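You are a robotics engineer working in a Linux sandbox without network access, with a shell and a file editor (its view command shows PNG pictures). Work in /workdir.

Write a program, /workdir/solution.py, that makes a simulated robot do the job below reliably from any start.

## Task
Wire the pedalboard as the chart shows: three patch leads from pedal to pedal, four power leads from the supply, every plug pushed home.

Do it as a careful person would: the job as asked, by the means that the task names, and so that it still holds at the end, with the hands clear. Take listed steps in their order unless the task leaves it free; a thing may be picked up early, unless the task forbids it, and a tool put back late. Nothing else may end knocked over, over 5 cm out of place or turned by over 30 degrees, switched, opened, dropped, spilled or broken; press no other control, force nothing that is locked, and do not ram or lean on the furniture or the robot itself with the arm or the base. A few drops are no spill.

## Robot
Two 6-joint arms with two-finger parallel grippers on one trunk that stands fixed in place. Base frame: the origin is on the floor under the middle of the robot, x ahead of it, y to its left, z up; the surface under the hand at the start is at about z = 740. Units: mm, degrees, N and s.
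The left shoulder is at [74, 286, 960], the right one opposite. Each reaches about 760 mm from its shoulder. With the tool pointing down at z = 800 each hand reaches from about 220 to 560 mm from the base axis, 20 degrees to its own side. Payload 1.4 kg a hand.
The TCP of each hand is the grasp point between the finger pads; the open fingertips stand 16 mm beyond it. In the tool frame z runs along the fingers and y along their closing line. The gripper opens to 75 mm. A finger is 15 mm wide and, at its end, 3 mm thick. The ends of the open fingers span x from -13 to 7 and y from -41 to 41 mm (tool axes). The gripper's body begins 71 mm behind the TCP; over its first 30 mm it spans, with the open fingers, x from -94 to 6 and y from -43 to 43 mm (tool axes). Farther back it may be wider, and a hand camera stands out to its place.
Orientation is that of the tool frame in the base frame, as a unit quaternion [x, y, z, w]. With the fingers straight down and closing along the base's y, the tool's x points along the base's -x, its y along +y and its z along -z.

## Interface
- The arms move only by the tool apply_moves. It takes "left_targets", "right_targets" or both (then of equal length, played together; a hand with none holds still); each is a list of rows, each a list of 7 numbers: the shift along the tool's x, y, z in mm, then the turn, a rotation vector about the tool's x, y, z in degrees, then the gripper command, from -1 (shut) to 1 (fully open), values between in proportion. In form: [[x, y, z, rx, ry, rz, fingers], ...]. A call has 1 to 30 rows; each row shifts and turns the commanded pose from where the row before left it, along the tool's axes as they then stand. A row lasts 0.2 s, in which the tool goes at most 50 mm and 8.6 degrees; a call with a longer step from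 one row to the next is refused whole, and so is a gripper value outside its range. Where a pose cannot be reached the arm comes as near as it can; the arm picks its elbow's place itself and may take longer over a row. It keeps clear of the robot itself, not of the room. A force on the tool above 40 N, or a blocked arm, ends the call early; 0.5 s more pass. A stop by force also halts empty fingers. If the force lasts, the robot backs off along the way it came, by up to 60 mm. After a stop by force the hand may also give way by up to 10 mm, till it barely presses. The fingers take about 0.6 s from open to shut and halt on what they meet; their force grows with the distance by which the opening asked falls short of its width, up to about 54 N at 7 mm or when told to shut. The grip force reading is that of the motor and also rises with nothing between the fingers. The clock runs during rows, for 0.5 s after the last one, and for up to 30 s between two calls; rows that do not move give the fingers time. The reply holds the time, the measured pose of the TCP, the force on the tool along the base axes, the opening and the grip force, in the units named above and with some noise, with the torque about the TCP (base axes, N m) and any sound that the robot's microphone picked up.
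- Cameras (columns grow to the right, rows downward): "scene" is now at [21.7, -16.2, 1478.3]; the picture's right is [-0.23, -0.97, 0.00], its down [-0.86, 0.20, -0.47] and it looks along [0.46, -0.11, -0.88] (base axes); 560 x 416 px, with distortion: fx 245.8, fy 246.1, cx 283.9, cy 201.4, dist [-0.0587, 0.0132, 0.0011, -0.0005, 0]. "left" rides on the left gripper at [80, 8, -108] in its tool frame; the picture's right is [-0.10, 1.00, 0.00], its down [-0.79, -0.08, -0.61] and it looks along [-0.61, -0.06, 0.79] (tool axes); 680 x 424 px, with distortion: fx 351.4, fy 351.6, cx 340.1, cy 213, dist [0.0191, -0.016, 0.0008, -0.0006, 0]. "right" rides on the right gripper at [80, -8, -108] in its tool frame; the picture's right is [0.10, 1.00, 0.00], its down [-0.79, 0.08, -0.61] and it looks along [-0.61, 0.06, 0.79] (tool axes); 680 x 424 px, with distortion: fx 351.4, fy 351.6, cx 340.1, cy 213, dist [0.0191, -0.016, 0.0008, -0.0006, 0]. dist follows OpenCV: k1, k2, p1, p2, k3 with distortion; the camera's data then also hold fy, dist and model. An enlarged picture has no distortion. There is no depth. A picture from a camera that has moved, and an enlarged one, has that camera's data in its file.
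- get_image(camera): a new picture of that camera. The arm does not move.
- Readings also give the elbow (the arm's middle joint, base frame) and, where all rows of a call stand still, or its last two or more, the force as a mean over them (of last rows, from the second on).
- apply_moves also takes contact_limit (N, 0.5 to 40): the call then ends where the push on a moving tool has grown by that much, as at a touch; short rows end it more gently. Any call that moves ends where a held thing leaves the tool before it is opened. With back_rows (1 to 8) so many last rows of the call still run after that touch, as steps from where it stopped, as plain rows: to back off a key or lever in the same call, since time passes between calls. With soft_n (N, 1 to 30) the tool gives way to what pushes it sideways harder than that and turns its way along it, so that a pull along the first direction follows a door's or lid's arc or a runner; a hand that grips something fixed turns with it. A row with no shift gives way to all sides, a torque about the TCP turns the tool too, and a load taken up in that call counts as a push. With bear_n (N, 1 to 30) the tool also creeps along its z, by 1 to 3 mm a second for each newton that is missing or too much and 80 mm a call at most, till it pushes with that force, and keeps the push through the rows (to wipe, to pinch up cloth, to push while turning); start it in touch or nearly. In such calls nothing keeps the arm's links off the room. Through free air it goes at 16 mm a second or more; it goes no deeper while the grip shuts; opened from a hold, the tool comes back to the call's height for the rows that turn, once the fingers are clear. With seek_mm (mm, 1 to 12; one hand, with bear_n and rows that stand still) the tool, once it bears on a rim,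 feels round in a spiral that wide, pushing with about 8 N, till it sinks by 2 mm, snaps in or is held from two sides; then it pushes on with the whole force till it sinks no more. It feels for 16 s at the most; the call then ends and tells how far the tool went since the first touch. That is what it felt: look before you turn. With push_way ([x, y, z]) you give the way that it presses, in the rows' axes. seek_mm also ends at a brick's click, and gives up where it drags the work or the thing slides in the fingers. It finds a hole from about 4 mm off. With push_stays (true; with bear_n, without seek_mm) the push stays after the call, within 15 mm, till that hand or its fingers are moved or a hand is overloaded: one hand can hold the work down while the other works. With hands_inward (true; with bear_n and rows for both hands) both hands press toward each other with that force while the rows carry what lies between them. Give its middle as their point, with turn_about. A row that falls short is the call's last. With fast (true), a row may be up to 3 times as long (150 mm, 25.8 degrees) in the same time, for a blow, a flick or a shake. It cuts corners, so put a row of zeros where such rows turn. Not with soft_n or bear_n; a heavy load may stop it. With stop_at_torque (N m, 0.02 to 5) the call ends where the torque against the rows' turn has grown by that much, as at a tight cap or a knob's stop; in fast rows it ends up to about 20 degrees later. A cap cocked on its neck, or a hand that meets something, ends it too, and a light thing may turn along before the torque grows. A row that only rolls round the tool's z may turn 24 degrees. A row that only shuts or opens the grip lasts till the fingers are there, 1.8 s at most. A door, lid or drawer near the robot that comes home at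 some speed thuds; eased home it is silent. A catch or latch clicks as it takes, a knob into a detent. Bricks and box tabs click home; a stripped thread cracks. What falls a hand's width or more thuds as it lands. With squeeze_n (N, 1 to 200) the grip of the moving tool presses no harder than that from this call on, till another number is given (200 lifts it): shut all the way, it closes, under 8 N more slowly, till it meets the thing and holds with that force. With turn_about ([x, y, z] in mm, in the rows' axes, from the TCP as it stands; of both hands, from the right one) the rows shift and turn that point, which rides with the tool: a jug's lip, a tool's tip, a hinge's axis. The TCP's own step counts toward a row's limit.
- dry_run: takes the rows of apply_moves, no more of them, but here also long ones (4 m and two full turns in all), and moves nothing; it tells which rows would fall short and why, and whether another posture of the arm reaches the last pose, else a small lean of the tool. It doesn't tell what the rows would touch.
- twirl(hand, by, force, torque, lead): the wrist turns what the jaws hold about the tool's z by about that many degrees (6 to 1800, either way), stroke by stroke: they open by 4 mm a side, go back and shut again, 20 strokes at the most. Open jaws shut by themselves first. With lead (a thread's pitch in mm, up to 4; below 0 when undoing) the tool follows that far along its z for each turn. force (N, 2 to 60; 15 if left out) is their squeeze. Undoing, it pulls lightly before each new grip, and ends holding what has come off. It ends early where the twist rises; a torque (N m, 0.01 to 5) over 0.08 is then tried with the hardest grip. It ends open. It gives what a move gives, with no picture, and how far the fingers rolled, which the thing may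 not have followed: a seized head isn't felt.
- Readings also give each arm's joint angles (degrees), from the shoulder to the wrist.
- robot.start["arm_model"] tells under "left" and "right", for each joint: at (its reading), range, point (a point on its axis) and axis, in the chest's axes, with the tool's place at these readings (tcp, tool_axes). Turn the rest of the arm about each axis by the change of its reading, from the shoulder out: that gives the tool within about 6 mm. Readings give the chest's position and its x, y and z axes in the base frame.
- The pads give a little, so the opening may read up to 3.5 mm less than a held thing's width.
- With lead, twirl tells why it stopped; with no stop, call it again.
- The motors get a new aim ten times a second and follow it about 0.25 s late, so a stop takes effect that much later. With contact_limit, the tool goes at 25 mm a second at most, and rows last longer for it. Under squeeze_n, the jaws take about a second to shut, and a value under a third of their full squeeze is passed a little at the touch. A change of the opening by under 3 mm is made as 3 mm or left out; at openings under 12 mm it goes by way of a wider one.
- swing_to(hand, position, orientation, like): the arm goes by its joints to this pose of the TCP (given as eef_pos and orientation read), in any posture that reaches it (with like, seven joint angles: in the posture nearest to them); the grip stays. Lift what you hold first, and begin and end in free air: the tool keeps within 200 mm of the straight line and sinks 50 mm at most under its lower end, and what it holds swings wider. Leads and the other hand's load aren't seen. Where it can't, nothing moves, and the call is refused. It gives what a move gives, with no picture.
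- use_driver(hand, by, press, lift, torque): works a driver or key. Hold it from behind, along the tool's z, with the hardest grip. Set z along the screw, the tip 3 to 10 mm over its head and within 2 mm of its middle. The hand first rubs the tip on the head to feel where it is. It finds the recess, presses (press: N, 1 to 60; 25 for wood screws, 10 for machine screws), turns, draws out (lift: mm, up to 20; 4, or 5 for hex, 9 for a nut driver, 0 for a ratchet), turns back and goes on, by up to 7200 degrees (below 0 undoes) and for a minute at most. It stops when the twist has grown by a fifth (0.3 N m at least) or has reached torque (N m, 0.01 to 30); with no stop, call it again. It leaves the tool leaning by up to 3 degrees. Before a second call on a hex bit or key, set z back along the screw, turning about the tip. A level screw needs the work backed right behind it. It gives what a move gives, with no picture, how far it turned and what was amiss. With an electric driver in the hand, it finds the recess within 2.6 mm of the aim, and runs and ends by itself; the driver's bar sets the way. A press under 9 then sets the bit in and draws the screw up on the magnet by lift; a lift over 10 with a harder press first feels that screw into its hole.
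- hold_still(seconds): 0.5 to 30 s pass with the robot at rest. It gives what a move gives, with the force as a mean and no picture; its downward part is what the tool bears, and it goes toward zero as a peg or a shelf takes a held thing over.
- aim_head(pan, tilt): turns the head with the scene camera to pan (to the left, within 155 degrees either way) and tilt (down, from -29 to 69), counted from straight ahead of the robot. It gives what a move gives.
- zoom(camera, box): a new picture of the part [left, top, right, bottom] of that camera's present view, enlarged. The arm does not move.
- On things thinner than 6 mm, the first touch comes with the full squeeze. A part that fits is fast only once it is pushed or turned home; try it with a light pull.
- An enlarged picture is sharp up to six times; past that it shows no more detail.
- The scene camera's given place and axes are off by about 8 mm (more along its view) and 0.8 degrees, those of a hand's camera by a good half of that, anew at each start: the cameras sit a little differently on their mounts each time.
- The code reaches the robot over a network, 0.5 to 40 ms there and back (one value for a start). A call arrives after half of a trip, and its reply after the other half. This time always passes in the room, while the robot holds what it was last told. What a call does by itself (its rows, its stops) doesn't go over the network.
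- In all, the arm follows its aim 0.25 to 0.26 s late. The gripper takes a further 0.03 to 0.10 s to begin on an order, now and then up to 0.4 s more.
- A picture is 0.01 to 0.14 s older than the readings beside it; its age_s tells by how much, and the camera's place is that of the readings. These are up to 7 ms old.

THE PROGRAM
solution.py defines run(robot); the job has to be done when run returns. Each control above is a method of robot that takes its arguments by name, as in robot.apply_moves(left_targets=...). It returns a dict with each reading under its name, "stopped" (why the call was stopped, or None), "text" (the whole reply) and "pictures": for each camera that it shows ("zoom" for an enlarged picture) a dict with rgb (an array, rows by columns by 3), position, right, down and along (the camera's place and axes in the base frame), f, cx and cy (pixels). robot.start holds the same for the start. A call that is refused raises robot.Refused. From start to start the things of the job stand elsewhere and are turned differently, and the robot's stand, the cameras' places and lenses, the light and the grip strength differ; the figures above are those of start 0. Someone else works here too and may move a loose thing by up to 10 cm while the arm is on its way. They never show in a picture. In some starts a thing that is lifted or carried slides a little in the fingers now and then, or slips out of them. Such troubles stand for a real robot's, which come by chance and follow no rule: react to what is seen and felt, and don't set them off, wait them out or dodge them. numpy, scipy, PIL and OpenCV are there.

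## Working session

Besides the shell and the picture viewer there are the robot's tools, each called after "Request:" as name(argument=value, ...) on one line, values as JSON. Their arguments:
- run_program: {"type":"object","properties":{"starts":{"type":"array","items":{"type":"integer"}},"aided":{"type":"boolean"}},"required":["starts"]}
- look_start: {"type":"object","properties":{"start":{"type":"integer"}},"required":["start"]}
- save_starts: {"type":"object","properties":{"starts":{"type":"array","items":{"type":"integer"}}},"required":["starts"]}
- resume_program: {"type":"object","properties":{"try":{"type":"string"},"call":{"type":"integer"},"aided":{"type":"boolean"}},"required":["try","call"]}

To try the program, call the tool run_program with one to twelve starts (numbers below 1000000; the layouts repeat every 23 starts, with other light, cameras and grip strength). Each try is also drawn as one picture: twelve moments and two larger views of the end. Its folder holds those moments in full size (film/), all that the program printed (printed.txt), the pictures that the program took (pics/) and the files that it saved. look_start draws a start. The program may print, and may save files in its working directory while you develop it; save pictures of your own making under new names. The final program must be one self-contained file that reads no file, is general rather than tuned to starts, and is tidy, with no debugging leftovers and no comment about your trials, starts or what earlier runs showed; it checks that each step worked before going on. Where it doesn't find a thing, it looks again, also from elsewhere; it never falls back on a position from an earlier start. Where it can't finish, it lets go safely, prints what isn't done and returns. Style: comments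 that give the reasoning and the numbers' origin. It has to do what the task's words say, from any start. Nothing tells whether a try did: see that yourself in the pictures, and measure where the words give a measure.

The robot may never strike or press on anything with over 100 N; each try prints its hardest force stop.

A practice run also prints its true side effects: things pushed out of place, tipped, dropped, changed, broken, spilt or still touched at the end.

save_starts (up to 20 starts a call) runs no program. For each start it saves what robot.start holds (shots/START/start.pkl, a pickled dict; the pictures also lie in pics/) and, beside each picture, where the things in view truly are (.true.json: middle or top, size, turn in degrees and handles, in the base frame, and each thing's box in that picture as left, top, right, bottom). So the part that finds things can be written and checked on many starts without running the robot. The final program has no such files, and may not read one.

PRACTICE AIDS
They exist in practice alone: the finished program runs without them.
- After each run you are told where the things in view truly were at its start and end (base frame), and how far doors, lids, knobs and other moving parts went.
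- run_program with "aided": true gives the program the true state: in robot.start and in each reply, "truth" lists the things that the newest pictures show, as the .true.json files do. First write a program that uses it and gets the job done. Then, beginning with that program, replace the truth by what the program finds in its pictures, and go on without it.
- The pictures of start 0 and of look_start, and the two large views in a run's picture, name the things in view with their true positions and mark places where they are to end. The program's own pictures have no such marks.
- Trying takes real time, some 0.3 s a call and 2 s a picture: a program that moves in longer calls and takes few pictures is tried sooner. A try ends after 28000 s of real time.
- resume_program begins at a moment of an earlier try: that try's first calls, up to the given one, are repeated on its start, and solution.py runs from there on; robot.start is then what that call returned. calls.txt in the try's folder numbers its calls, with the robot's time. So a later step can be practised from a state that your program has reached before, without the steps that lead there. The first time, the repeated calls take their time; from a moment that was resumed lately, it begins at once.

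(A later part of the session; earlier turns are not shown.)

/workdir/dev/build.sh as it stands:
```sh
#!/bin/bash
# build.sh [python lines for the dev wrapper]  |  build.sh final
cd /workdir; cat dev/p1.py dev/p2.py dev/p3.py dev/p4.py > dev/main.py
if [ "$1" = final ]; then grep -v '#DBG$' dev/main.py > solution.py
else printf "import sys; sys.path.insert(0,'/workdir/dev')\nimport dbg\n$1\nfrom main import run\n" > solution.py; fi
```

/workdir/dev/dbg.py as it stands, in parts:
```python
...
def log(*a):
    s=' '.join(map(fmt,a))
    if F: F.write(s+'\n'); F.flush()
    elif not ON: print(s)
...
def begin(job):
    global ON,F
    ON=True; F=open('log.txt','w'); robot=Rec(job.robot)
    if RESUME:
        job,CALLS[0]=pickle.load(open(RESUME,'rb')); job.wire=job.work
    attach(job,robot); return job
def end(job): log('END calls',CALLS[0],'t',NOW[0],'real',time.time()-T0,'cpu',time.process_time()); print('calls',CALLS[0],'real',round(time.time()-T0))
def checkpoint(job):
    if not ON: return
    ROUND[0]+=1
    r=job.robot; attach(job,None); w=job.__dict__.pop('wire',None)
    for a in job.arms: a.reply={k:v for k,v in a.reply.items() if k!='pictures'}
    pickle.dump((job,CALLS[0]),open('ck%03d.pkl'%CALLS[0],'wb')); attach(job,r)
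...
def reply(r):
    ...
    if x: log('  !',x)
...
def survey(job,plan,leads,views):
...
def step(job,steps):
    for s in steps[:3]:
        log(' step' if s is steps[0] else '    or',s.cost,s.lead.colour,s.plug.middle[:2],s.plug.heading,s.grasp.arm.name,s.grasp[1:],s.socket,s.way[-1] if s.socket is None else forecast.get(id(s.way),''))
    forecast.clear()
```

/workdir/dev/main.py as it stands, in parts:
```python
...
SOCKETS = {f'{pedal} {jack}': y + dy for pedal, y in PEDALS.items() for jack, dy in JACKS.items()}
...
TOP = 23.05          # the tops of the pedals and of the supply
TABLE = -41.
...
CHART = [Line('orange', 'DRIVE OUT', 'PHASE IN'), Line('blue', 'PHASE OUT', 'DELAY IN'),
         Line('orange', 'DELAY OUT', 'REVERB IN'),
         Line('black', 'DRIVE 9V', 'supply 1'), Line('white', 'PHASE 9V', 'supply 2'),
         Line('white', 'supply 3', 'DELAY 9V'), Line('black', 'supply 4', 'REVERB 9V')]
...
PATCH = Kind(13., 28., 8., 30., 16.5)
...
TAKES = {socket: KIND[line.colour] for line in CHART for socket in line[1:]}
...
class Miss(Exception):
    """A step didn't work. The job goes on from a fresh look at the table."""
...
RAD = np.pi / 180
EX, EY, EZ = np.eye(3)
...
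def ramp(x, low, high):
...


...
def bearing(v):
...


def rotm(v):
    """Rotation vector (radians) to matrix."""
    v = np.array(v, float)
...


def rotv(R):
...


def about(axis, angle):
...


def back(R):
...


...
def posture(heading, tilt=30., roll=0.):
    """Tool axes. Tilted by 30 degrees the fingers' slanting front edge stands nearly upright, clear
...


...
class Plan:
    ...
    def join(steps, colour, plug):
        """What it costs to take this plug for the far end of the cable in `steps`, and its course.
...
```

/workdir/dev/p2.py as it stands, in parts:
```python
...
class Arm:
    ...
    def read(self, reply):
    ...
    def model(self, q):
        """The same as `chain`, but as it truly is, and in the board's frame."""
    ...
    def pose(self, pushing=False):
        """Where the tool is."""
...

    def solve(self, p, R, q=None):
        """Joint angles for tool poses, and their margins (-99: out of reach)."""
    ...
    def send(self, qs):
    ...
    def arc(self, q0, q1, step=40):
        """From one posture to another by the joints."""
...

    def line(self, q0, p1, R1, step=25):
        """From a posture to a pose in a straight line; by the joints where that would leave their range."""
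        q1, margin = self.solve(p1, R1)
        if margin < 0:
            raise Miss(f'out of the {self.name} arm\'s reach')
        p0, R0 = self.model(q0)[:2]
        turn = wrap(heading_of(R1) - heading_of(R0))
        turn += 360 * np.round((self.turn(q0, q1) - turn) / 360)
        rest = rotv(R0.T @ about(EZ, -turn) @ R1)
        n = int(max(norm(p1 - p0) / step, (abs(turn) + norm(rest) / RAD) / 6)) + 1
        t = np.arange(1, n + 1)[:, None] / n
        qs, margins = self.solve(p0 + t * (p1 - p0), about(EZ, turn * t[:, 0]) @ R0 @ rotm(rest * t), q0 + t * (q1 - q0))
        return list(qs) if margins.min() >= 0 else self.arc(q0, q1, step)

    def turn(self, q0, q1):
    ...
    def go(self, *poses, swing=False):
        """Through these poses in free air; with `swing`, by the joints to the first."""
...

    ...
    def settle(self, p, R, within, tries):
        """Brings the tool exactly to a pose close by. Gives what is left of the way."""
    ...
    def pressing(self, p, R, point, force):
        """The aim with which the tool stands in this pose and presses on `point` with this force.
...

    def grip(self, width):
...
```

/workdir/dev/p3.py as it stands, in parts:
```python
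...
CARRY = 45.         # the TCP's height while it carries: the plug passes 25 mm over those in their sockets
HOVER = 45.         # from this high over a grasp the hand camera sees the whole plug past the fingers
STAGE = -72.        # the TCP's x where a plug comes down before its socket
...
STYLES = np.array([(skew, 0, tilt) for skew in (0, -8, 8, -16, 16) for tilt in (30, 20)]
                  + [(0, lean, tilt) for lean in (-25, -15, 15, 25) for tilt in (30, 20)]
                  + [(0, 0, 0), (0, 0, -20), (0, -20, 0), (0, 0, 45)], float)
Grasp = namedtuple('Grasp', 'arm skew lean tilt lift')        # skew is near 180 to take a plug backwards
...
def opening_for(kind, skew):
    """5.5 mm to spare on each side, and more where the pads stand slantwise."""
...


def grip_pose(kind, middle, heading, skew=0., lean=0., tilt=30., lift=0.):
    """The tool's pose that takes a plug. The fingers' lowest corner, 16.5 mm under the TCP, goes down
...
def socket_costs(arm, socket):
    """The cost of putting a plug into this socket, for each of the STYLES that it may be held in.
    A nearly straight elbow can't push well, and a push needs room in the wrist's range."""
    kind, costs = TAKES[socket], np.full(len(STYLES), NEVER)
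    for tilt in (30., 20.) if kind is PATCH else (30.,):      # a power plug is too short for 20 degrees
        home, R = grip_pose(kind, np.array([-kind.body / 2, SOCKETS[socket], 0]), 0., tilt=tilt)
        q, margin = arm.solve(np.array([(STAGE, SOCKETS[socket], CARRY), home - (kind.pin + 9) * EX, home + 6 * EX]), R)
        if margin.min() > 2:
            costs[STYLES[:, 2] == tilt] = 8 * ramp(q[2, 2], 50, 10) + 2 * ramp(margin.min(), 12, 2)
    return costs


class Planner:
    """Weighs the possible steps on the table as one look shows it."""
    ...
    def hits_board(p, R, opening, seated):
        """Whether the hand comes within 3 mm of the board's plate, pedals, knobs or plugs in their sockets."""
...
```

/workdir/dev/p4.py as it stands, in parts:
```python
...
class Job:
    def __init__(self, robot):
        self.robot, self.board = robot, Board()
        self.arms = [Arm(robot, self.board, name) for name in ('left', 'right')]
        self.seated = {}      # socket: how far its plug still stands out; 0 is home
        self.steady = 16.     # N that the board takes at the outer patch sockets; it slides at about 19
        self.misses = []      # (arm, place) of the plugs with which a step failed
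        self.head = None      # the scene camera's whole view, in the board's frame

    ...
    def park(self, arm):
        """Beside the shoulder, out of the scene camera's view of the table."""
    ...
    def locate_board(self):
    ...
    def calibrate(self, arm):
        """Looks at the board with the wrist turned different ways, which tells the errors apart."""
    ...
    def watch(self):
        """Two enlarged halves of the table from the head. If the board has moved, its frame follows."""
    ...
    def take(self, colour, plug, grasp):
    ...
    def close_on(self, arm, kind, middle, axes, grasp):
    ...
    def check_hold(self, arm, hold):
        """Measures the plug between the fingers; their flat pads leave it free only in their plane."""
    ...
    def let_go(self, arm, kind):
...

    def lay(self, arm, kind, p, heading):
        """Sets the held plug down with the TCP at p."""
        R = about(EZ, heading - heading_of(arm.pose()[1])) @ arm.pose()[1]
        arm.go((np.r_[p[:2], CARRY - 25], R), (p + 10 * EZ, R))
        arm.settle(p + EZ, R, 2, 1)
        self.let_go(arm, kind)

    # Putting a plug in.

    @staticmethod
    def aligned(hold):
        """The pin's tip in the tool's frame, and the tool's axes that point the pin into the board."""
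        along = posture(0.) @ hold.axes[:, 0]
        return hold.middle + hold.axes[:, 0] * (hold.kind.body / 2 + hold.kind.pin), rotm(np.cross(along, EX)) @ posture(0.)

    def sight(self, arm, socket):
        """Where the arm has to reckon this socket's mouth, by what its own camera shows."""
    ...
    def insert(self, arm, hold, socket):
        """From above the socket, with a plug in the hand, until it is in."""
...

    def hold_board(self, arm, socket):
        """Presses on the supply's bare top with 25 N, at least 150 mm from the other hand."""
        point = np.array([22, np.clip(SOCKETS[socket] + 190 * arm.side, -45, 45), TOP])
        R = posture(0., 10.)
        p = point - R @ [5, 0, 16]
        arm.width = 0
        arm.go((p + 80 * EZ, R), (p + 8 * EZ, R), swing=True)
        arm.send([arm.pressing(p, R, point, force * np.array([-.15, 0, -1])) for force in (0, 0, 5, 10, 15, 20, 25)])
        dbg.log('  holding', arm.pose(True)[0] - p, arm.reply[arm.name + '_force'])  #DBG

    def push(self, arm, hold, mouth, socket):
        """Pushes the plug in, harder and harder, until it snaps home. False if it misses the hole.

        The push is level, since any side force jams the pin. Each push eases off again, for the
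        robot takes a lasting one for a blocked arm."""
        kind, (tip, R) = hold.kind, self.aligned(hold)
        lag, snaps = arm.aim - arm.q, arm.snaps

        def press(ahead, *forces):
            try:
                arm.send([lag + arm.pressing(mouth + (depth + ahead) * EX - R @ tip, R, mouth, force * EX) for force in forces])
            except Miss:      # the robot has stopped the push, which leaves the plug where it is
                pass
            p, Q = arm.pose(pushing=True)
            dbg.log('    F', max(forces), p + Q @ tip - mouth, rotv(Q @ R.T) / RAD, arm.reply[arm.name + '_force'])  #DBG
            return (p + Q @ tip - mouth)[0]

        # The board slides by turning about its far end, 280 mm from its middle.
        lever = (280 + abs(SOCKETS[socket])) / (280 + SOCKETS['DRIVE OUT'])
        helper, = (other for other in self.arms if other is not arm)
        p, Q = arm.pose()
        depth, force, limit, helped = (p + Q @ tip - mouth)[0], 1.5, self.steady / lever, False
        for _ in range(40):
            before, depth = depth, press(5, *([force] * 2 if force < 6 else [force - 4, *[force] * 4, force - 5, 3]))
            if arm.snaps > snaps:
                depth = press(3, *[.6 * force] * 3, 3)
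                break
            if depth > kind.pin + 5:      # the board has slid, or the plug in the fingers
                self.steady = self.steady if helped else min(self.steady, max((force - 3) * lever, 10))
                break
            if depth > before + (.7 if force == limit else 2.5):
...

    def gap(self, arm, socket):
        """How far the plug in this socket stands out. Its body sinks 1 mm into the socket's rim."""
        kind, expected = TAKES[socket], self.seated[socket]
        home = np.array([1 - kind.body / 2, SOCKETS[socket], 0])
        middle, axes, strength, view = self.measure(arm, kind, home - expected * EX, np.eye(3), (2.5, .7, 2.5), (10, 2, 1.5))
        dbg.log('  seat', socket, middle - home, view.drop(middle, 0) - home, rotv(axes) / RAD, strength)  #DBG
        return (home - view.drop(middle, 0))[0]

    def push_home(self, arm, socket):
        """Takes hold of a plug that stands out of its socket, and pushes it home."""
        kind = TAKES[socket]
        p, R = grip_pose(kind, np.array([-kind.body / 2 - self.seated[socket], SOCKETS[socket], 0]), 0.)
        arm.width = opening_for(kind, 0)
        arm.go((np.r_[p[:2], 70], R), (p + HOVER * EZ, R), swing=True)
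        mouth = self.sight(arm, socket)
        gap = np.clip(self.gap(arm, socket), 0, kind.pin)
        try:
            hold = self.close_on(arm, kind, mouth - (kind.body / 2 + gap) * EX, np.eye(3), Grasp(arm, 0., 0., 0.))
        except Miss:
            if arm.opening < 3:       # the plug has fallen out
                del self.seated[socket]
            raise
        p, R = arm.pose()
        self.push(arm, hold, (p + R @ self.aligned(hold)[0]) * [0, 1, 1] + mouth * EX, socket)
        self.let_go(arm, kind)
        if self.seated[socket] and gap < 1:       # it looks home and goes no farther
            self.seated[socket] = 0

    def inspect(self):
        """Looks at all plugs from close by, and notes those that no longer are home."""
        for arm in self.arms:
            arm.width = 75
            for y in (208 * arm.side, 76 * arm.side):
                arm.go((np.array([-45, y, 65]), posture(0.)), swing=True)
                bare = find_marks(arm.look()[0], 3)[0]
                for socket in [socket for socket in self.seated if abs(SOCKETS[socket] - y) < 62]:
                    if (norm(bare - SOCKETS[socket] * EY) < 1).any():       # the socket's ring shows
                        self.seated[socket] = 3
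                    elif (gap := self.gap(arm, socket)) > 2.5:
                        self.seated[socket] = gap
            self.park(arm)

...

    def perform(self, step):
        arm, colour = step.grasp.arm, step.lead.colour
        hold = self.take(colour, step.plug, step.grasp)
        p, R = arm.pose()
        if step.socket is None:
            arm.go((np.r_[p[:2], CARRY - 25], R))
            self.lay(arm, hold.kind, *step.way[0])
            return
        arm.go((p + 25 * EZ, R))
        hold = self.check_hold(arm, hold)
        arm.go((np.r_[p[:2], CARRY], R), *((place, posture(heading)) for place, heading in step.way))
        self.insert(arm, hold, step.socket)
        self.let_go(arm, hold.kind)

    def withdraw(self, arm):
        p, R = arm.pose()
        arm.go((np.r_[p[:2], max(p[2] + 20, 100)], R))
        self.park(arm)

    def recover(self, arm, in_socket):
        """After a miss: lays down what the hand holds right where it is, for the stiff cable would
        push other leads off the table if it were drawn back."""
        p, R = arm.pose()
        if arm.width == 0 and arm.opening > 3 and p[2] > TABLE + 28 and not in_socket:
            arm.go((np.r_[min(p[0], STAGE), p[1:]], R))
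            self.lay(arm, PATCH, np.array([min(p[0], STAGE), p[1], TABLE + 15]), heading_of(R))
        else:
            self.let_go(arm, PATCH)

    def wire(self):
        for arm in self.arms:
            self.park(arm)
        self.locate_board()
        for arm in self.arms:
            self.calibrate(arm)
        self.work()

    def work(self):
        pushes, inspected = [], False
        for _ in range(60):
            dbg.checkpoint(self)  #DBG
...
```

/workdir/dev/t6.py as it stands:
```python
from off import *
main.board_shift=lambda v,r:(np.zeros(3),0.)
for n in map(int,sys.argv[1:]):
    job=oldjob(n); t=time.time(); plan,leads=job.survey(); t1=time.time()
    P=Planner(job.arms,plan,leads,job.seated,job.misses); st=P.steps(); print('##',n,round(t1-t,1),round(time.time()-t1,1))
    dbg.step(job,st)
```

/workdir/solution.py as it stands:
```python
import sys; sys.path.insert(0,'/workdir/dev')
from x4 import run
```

```bash
cd /workdir/dev; cat > ed.py <<'E'
def sub(f,a,b):
    f='/workdir/dev/'+f; s=open(f).read(); assert s.count(a)==1,(f,s.count(a),a); open(f,'w').write(s.replace(a,b))
def between(f,a,b,new):
    f='/workdir/dev/'+f; s=open(f).read(); assert s.count(a)==1,(f,s.count(a),a); i=s.index(a); j=s.index(b,i) if b else len(s); open(f,'w').write(s[:i]+new+s[j:])
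E
python3 - <<'E'
from ed import *
sub('p2.py','''        qs, margins = self.solve(p0 + t * (p1 - p0), about(EZ, turn * t[:, 0]) @ R0 @ rotm(rest * t), q0 + t * (q1 - q0))
        return list(qs) if margins.min() >= 0 else self.arc(q0, q1, step)
''','''        for arch in (0, 20, 45):
            qs, margins = self.solve(p0 + t * (p1 - p0) + arch * np.sin(np.pi * t) * EZ,
                                     about(EZ, turn * t[:, 0]) @ R0 @ rotm(rest * t), q0 + t * (q1 - q0))
            if margins.min() >= min(0, self.margin(q0)):
                return list(qs)
        return self.arc(q0, q1, step)
''')
sub('p2.py','''"""From a posture to a pose in a straight line; by the joints where that would leave their range."""''',
'''"""From a posture to a pose in a straight line; where that can't be, in an arch or by the joints."""''')
sub('p2.py','''        if margin < 0:
            raise Miss(f'out of''','''        if margin < -1:
            raise Miss(f'out of''')
sub('p2.py','''margins.min() >= min(0, self.margin(q0))''','''margins.min() >= min(0, self.margin(q0), margin) - .1''')
sub('p4.py','''        self.steady = 16.     # N that the board takes at the outer patch sockets; it slides at about 19
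''','')
between('p4.py','''    def lay(self''','''    # Putting a plug in.''','''    def lay(self, arm, kind, p, R):
        """Sets the held plug down with the tool in this pose."""
        arm.go((np.r_[p[:2], CARRY], R), (p + 10 * EZ, R))
        arm.settle(p + EZ, R, 2, 1)
        self.let_go(arm, kind)

''')
between('p4.py','''    def hold_board(self''','''    def gap(self''','''    def hold_board(self, arm, socket):
        """Presses on the supply's bare top with 25 N, at least 150 mm from the other hand, and as
        upright as the arm's reach allows."""
        point = np.array([25, np.clip(SOCKETS[socket] + 190 * arm.side, -45, 45), TOP])
        R = posture(bearing(point - arm.model(arm.q)[2][0]), np.arange(10., 60, 5))
        p = point - R @ [5, 0, 16]
        q, margin = arm.solve(p + 60 * EZ, R)
        i = np.argmax((margin > 8) & (q[:, 2] > 35))
        arm.width = 0
        arm.go((p[i] + 60 * EZ, R[i]), (p[i] + 8 * EZ, R[i]), swing=True)
        arm.send([arm.pressing(p[i], R[i], point, force * np.array([-.25, 0, -1])) for force in (0, 0, 5, 10, 15, 20, 25)])
        dbg.log('  holding', 10 + 5 * i, arm.pose(True)[0] - p[i], arm.reply[arm.name + '_force'])  #DBG

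    def push(self, arm, hold, mouth, socket):
        """Pushes the plug in, harder and harder, until it snaps home. False if it misses the hole.

        The push is level, since any side force jams the pin. Each push eases off again, for the
        robot takes a lasting one for a blocked arm."""
        kind, (tip, R) = hold.kind, self.aligned(hold)
        lag, snaps = arm.aim - arm.q, arm.snaps

        def press(ahead, *forces):
            try:
                arm.send([lag + arm.pressing(mouth + (depth + ahead) * EX - R @ tip, R, mouth, force * EX) for force in forces])
            except Miss:      # the robot has stopped the push, which leaves the plug where it is
                pass
            p, Q = arm.pose(pushing=True)
            dbg.log('    F', max(forces), p + Q @ tip - mouth, rotv(Q @ R.T) / RAD, arm.reply[arm.name + '_force'])  #DBG
            return (p + Q @ tip - mouth)[0]

        # The board slides by turning about its far end, 280 mm from its middle: from 16 N on at the
        # outer patch sockets. At 13.5 N there the other hand comes to hold it. At the supply it has
        # no room, but there the board takes the most.
        y = SOCKETS[socket]
        limit = 28 if abs(y) < 80 else 13.5 * (280 + SOCKETS['DRIVE OUT']) / (280 + abs(y))
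        helper, = (other for other in self.arms if other is not arm)
        p, Q = arm.pose()
        depth, force, helped = (p + Q @ tip - mouth)[0], 1.5, False
        entered = 2 + kind.pin / 5        # a pin that stops short of this stands on the rim
        for _ in range(40):
            before, depth = depth, press(5, *([force] * 2 if force < 6 else [force - 4, *[force] * 4, force - 5, 3]))
            if arm.snaps > snaps:
                depth = press(3, *[.6 * force] * 3, 3)
                break
            if depth > kind.pin + 5 or (force >= 7 and before + 1 > depth < entered):
                break     # the board has slid, or the plug in the fingers; or it has missed
            if depth > before + (1 if force == limit else 2.5):
                continue
            if force == limit:
                if helped or arm.side * y < 80:       # the other arm can't cross this one
                    break
                helped, limit = True, 33
                try:
                    self.hold_board(helper, socket)
                except Miss as why:
                    print(f'holding the board: {why}')
                    break
            force = min(force + 3, limit)
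        press(0, 1.5, 0, 0)
        dbg.log('  pushed', socket, arm.snaps > snaps, force, depth)  #DBG
        if arm.snaps > snaps or depth >= entered:
            self.seated[socket] = 0 if arm.snaps > snaps else max(kind.pin - depth, 3)
        if helped:
            self.withdraw(helper)
        return socket in self.seated

''')
between('p4.py','''    def push_home(self''','''    def inspect(self''','''    def push_home(self, arm, socket):
        """Takes hold of a plug that stands out of its socket, and pushes it home."""
        kind = TAKES[socket]
        grasp = Grasp(arm, 0., 0., STYLES[socket_costs(arm, socket).argmin(), 2], 0.)
        p, R = grip_pose(kind, np.array([-kind.body / 2 - self.seated[socket], SOCKETS[socket], 0]), 0., *grasp[1:])
        arm.width = opening_for(kind, 0)
        arm.go((np.r_[p[:2], 70], R), (p + HOVER * EZ, R), swing=True)
        mouth = self.sight(arm, socket)
        gap = np.clip(self.gap(arm, socket), 0, kind.pin)
        try:
            hold = self.close_on(arm, kind, mouth - (kind.body / 2 + gap) * EX, np.eye(3), grasp)
        except Miss:
            if arm.opening < 3:       # the plug has fallen out
                del self.seated[socket]
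            raise
        p, R = arm.pose()
        self.push(arm, hold, (p + R @ self.aligned(hold)[0]) * [0, 1, 1] + mouth * EX, socket)
        self.let_go(arm, kind)
        if self.seated[socket] and gap < 1:       # it looks home and goes no farther
            self.seated[socket] = 0

''')
between('p4.py','''    def perform(self''',None,'''    def perform(self, step):
        arm = step.grasp.arm
        hold = self.take(step.lead.colour, step.plug, step.grasp)
        p, R = arm.pose()
        if step.socket is None:
            arm.go((np.r_[p[:2], CARRY], R))
            self.lay(arm, hold.kind, *step.way[0])
            return
        arm.go((p + 25 * EZ, R))
        hold = self.check_hold(arm, hold)
        arm.go((np.r_[p[:2], CARRY], R), *step.way)
        self.insert(arm, hold, step.socket)
        self.let_go(arm, hold.kind)

    def withdraw(self, arm):
        p, R = arm.pose()
        arm.send(arm.arc(arm.aim, arm.solve(np.r_[p[:2], max(p[2] + 10, 80)], R, arm.q)[0]))
        self.park(arm)

    def put_down(self, arm):
        """Lays a held plug down close by, for its stiff cable would push other leads off the table
        if it were drawn back."""
        p, R = arm.pose()
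        places = [(np.array([min(p[0], x), p[1], TABLE + 18]), about(EZ, turn) @ R)
                  for turn in (0, 30, -30, 60, -60) for x in (STAGE, STAGE - 40)]
        for place, Q in places:
            if arm.solve(place, Q, arm.q)[1] > 1 and not Planner.hits_board(place, Q, 22, self.seated):
                arm.go((np.r_[place[0], p[1:]], R))
                return self.lay(arm, PATCH, place, Q)

    def recover(self, arm, in_socket=False):
        """After a miss: frees the hand, and clears the table of both arms."""
        for attempt in range(3):
            try:
                if arm.width == 0 and arm.opening > 3 and arm.pose()[0][2] > TABLE + 28 and not in_socket and attempt == 0:
                    self.put_down(arm)
                arm.grip(max(arm.width, 22))
                for each in self.arms:
                    if each.pose()[0][2] < 150:
                        self.withdraw(each)
                return
            except Miss as why:
                print(f'{arm.name} arm: {why}')
        raise Miss(f'the {arm.name} arm is stuck')

    def wire(self):
        for arm in self.arms:
            self.park(arm)
        self.locate_board()
        for arm in self.arms:
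            self.calibrate(arm)
        self.work()

    def work(self):
        pushes, inspected = [], False
        for _ in range(60):
            dbg.checkpoint(self)  #DBG
            socket = next((socket for socket, gap in self.seated.items() if gap and pushes.count(socket) < 3), None)
            if socket:
                pushes.append(socket)
                arm = min(self.arms, key=lambda arm: socket_costs(arm, socket).min() - np.sign(arm.side * SOCKETS[socket]) * 5)
                try:
                    self.watch()
                    self.push_home(arm, socket)
                    self.park(arm)
                except Miss as why:
                    print(f'{socket}: {why}')
                    dbg.log('MISS', why)  #DBG
                    self.recover(arm, True)
            elif len(self.seated) < len(TAKES):
                plan, leads = self.survey()
                steps = Planner(self.arms, plan, leads, self.seated, self.misses).steps()
                if not steps:
                    raise Miss('no loose plug can be taken')
                step, arm, inspected = steps[0], steps[0].grasp.arm, False
                dbg.step(self, steps)  #DBG
                try:
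                    self.perform(step)
                    self.park(arm)
                except Miss as why:
                    print(f'{step.lead.colour} plug: {why}')
                    dbg.log('MISS', why)  #DBG
                    self.misses.append((arm, step.plug.middle))
                    self.recover(arm, step.socket in self.seated)
            elif not inspected:
                self.inspect()
                inspected = True
            else:
                return


def run(robot):
    job = Job(robot)
    job = dbg.begin(job)  #DBG
    try:
        job.wire()
    except Miss as why:
        print(f'Stopped: {why}')
    open_sockets = [socket for line in CHART for socket in line[1:] if job.seated.get(socket) != 0]
    print('Not done: ' + ', '.join(open_sockets) if open_sockets else 'All seven leads are in.')
    dbg.end(job)  #DBG
''')
sub('dbg.py',"s.way[-1] if s.socket is None else","(s.way[-1][0],np.degrees(np.arctan2(-s.way[-1][1][0,1],s.way[-1][1][1,1]))) if s.socket is None else")
E
./build.sh; python3 t6.py 0 1 2 12 16 11 2>&1 | grep -v lead
```

```text
slid ([0.0 0.0 0.0] 0.00)
## 0 1.9 3.3
 step 3.83 orange [-179.1 299.1] 74.50 left (0.00 0.00 20.00 0.00) DRIVE OUT (6 [-192.9 206.2 0.0] 218.00)
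    or 4.83 orange [-192.5 -37.6] 81.89 right (0.00 0.00 30.00 0.00) DRIVE OUT (0 [-180.8 142.2 0.0] 218.00)
    or 5.14 blue [-234.1 -29.5] -91.74 right (16.00 0.00 20.00 0.00) DELAY IN (5 [-210.9 162.4 0.0] 113.59)
slid ([0.0 0.0 0.0] 0.00)
## 1 2.1 2.2
 step 3.02 orange [-150.9 327.1] 81.44 left (0.00 0.00 30.00 0.00) DRIVE OUT (0 [-185.6 186.4 0.0] 218.00)
    or 4.87 orange [-197.6 -173.5] -102.45 left (0.00 0.00 30.00 0.00) DRIVE OUT (3 [-137.4 161.6 0.0] 218.00)
    or 6.54 orange [-156.2 7.2] 76.28 right (0.00 0.00 30.00 2.50) REVERB IN (3 [-166.1 -150.6 0.0] 142.00)
slid ([0.0 0.0 0.0] 0.00)
## 2 2.3 3.6
 step -43.59 black [-32.2 -98.4] -79.50 left (8.00 0.00 30.00 0.00) None ([-102.7 -88.7 -23.8] -71.50)
    or -43.35 black [-32.2 -98.4] -79.50 right (8.00 0.00 30.00 0.00) None ([-102.7 -118.7 -23.8] -71.50)
    or -42.51 white [-28.7 86.3] -88.94 left (0.00 15.00 30.00 0.00) None ([-103.3 96.2 -22.0] -88.94)
slid ([0.0 0.0 0.0] 0.00)
## 12 2.0 2.4
 step 2.27 orange [-163.9 -292.6] -97.09 left (0.00 0.00 30.00 0.00) REVERB IN (0 [-165.6 -153.9 0.0] 142.00)
    or 2.53 orange [-140.1 -109.2] 82.34 right (0.00 0.00 30.00 2.50) DELAY OUT (0 [-180.8 -237.8 0.0] 218.00)
    or 2.92 orange [-150.7 58.3] -80.83 left (0.00 0.00 30.00 0.00) REVERB IN (3 [-134.1 -163.0 0.0] 142.00)
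slid ([0.0 0.0 0.0] 0.00)
## 16 1.7 2.6
 step 4.95 orange [-193.3 -267.7] -94.10 right (0.00 0.00 30.00 0.00) REVERB IN (0 [-180.8 -142.2 0.0] 142.00)
    or 6.25 orange [-172.1 306.9] 88.61 left (0.00 0.00 20.00 0.00) DRIVE OUT (4 [-150.7 155.6 0.0] 218.00)
    or 6.48 orange [-177.3 121.1] -91.97 left (0.00 0.00 30.00 2.50) DRIVE OUT (4 [-151.3 159.5 0.0] 207.04)
slid ([0.0 0.0 0.0] 0.00)
## 11 1.8 2.3
 step -44.58 white [-55.0 167.2] -116.87 right (180.00 0.00 30.00 0.00) None ([-76.4 224.6 -23.8] 63.13)
    or -44.41 white [-55.0 167.2] -116.87 left (180.00 0.00 30.00 0.00) None ([-76.4 224.6 -23.8] 63.13)
    or -43.38 white [-55.0 167.2] -116.87 left (0.00 0.00 0.00 0.00) None ([-71.6 233.9 -23.8] -116.87)
```

```bash
cd /workdir/dev; python3 - <<'E'
from ed import *
sub('p3.py','''    A nearly straight elbow can't push well, and a push needs room in the wrist's range."""''','''    A nearly straight elbow can't push well, and a push needs room in the wrist's range. Beyond
    the middle of the board an arm leaves the other one no way to hold the board."""''')
sub('p3.py','''8 * ramp(q[2, 2], 50, 10) + 2 * ramp(margin.min(), 12, 2)
    return costs''','''8 * ramp(q[2, 2], 50, 10) + 2 * ramp(margin.min(), 12, 2)
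    return costs + (arm.side * SOCKETS[socket] < -80) * (2 if kind is PATCH else .5)''')
E
./build.sh "dbg.STOP=30"
```

```text
(no output)
```

Request:
run_program(starts=[0,1])

```text
start 0: the program ran to its end; ended at 980 s after 632 calls; force stops 1, the hardest at 141 N; side effects: none; picture: runs/036_start0/film.png
truly, at the start (base frame, mm): orange patch lead middle [298.0, 83.0, 743.0]; orange patch plug middle [319.0, 184.0, 746.0], turned -54.0 degrees; orange patch plug middle [281.0, -19.0, 747.0], turned 136.0 degrees; orange patch lead middle [313.0, -253.0, 743.0]; orange patch plug middle [321.0, -151.0, 746.0], turned -164.0 degrees; orange patch plug middle [305.0, -356.0, 746.0], turned -164.0 degrees; blue patch lead middle [276.0, 11.0, 743.0]; blue patch plug middle [274.0, 193.0, 746.0], turned 168.0 degrees; blue patch plug middle [278.0, -166.0, 746.0], turned -165.0 degrees; black power lead middle [356.0, 87.0, 742.0]; black power plug middle [372.0, 238.0, 745.0], turned -176.0 degrees; black power plug middle [340.0, -64.0, 745.0], turned -176.0 degrees; white power lead middle [441.0, -301.0, 742.0]; white power plug middle [442.0, -192.0, 745.0], turned -167.0 degrees; white power plug middle [440.0, -410.0, 745.0], turned -169.0 degrees; white power lead middle [459.0, 19.0, 742.0]
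truly, at the end (base frame, mm): orange patch lead middle [414.0, 10.0, 775.0]; orange patch plug middle [473.0, 38.0, 781.0], turned 92.0 degrees; orange patch plug middle [483.0, -6.0, 781.0], turned -81.0 degrees; orange patch lead middle [476.0, -363.0, 775.0]; orange patch plug middle [536.0, -337.0, 781.0], turned -61.0 degrees; orange patch plug middle [544.0, -381.0, 781.0], turned 132.0 degrees; blue patch lead middle [471.0, -182.0, 776.0]; blue patch plug middle [494.0, -66.0, 781.0], turned -75.0 degrees; blue patch plug middle [535.0, -274.0, 781.0], turned 147.0 degrees; black power lead middle [356.0, 87.0, 742.0]; black power plug middle [372.0, 238.0, 745.0], turned -176.0 degrees; black power plug middle [340.0, -64.0, 745.0], turned -176.0 degrees; white power lead middle [456.0, -116.0, 786.0]; white power plug middle [481.0, -38.0, 781.0], turned -77.0 degrees; white power plug middle [504.0, -157.0, 780.0], turned 161.0 degrees; white power lead middle [395.0, -103.0, 751.0]
holding the board: stopped in row 12 (left hand): the arm was blocked (hand on something outside); the commanded pose is now the measured one
orange plug: the left arm did not get where it was sent
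right arm: the right arm did not get where it was sent
holding the board: stopped in row 12 (left hand): the arm was blocked (hand on something outside); the commanded pose is now the measured one
REVERB IN: the left arm did not get where it was sent
right arm: the right arm did not get where it was sent
holding the board: stopped in row 12 (left hand): the arm was blocked (hand on something outside); the commanded pose is now the measured one
REVERB IN: the left arm did not get where it was sent
right arm: the right arm did not get where it was sent
holding the board: stopped in row 12 (left hand): the arm was blocked (hand on something outside); the commanded pose is now the measured one
REVERB IN: the left arm did not get where it was sent
right arm: the right arm did not get where it was sent
holding the board: stopped in row 12 (left hand): the arm was blocked (hand on something outside); the commanded pose is now the measured one
orange plug: the left arm did not get where it was sent
right arm: the right arm did not get where it was sent
holding the board: stopped in row 12 (left hand): the arm was blocked (hand on something outside); the commanded pose is now the measured one
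DELAY OUT: the left arm did not get where it was sent
right arm: the right arm did not get where it was sent
holding the board: stopped in row 12 (left hand): the arm was blocked (hand on something outside); the commanded pose is now the measured one
DELAY OUT: the left arm did not get where it was sent
right arm: the right arm did not get where it was sent
holding the board: stopped in row 12 (left hand): the arm was blocked (hand on something outside); the commanded pose is now the measured one
DELAY OUT: the left arm did not get where it was sent
right arm: the right arm did not get where it was sent
holding the board: stopped in row 12 (left hand): the force on the tool passed its limit at 141 N (the readings are from after the stop); the commanded pose is now the measured one
black plug: the right arm did not get where it was sent
white plug: the right arm did not get where it was sent
Stopped: the pedalboard is out of sight
Not done: DELAY OUT, REVERB IN, DRIVE 9V, supply 1, supply 3, DELAY 9V
calls 632 real 1487

start 1: the program ran to its end; ended at 1492 s after 994 calls; force stops 0; side effects: none; picture: runs/036_start1/film.png
truly, at the start (base frame, mm): orange patch lead middle [296.0, 222.0, 743.0]; orange patch plug middle [300.0, 325.0, 746.0], turned -161.0 degrees; orange patch plug middle [292.0, 119.0, 746.0], turned -161.0 degrees; orange patch lead middle [312.0, -95.0, 743.0]; orange patch plug middle [326.0, 8.0, 746.0], turned -167.0 degrees; orange patch plug middle [299.0, -197.0, 746.0], turned -167.0 degrees; blue patch lead middle [229.0, -35.0, 743.0]; blue patch plug middle [231.0, 144.0, 746.0], turned -163.0 degrees; blue patch plug middle [227.0, -215.0, 746.0], turned -162.0 degrees; black power lead middle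 [373.0, 163.0, 742.0]; black power plug middle [381.0, 314.0, 745.0], turned -173.0 degrees; black power plug middle [369.0, 10.0, 745.0], turned -172.0 degrees; white power lead middle [362.0, -177.0, 742.0]; white power plug middle [352.0, -68.0, 745.0], turned -161.0 degrees; white power plug middle [373.0, -285.0, 745.0], turned -163.0 degrees; white power lead middle [409.0, 225.0, 742.0]
truly, at the end (base frame, mm): orange patch lead middle [475.0, 222.0, 775.0]; orange patch plug middle [539.0, 235.0, 781.0], turned 71.0 degrees; orange patch plug middle [538.0, 190.0, 781.0], turned -92.0 degrees; orange patch lead middle [459.0, -156.0, 775.0]; orange patch plug middle [522.0, -189.0, 781.0], turned -88.0 degrees; orange patch plug middle [523.0, -145.0, 781.0], turned -171.0 degrees; blue patch lead middle [479.0, 42.0, 791.0]; blue patch plug middle [535.0, 129.0, 781.0], turned -86.0 degrees; blue patch plug middle [526.0, -83.0, 781.0], turned -96.0 degrees; black power lead middle [464.0, 178.0, 769.0]; black power plug middle [526.0, 68.0, 781.0], turned -100.0 degrees; white power lead middle [442.0, -55.0, 758.0]; white power plug middle [473.0, 11.0, 746.0], turned -76.0 degrees; white power lead middle [409.0, 225.0, 742.0]; white power plug middle [426.0, 332.0, 745.0], turned -176.0 degrees; white power plug middle [393.0, 117.0, 745.0], turned -177.0 degrees
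ere it was sent
holding the board: stopped in row 7 (left hand): the arm was blocked (hand on something outside); the commanded pose is now the measured one
REVERB 9V: the left arm did not get where it was sent
right arm: the right arm did not get where it was sent
holding the board: stopped in row 7 (left hand): the arm was blocked (hand on something outside); the commanded pose is now the measured one
REVERB 9V: the left arm did not get where it was sent
right arm: the right arm did not get where it was sent
holding the board: stopped in row 7 (left hand): the arm was blocked (hand on something outside); the commanded pose is now the measured one
REVERB 9V: the left arm did not get where it was sent
right arm: the right arm did not get where it was sent
black plug: it no longer lies where it was seen
black plug: it no longer lies where it was seen
holding the board: stopped in row 7 (right hand): the arm was blocked (hand on something outside); the commanded pose is now the measured one
black plug: the right arm did not get where it was sent
left arm: the left arm did not get where it was sent
holding the board: stopped in row 7 (right hand): the arm was blocked (hand on something outside); the commanded pose is now the measured one
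DRIVE 9V: the right arm did not get where it was sent
left arm: the left arm did not get where it was sent
holding the board: stopped in row 7 (right hand): the arm was blocked (hand on something outside); the commanded pose is now the measured one
DRIVE 9V: the right arm did not get where it was sent
left arm: the left arm did not get where it was sent
holding the board: stopped in row 7 (right hand): the arm was blocked (hand on something outside); the commanded pose is now the measured one
DRIVE 9V: the right arm did not get where it was sent
left arm: the left arm did not get where it was sent
black plug: it no longer lies where it was seen
black plug: it no longer lies where it was seen
holding the board: stopped in row 7 (left hand): the arm was blocked (hand on something outside); the commanded pose is now the measured one
white plug: the right arm did not get where it was sent
holding the board: stopped in row 7 (left hand): the arm was blocked (hand on something outside); the commanded pose is now the measured one
DELAY 9V: the right arm did not get where it was sent
white plug: the pin did not find supply 3
Stopped: debug stop
Not done: DRIVE 9V, PHASE 9V, supply 2, supply 3, DELAY 9V, REVERB 9V
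calls 994 real 2401
```

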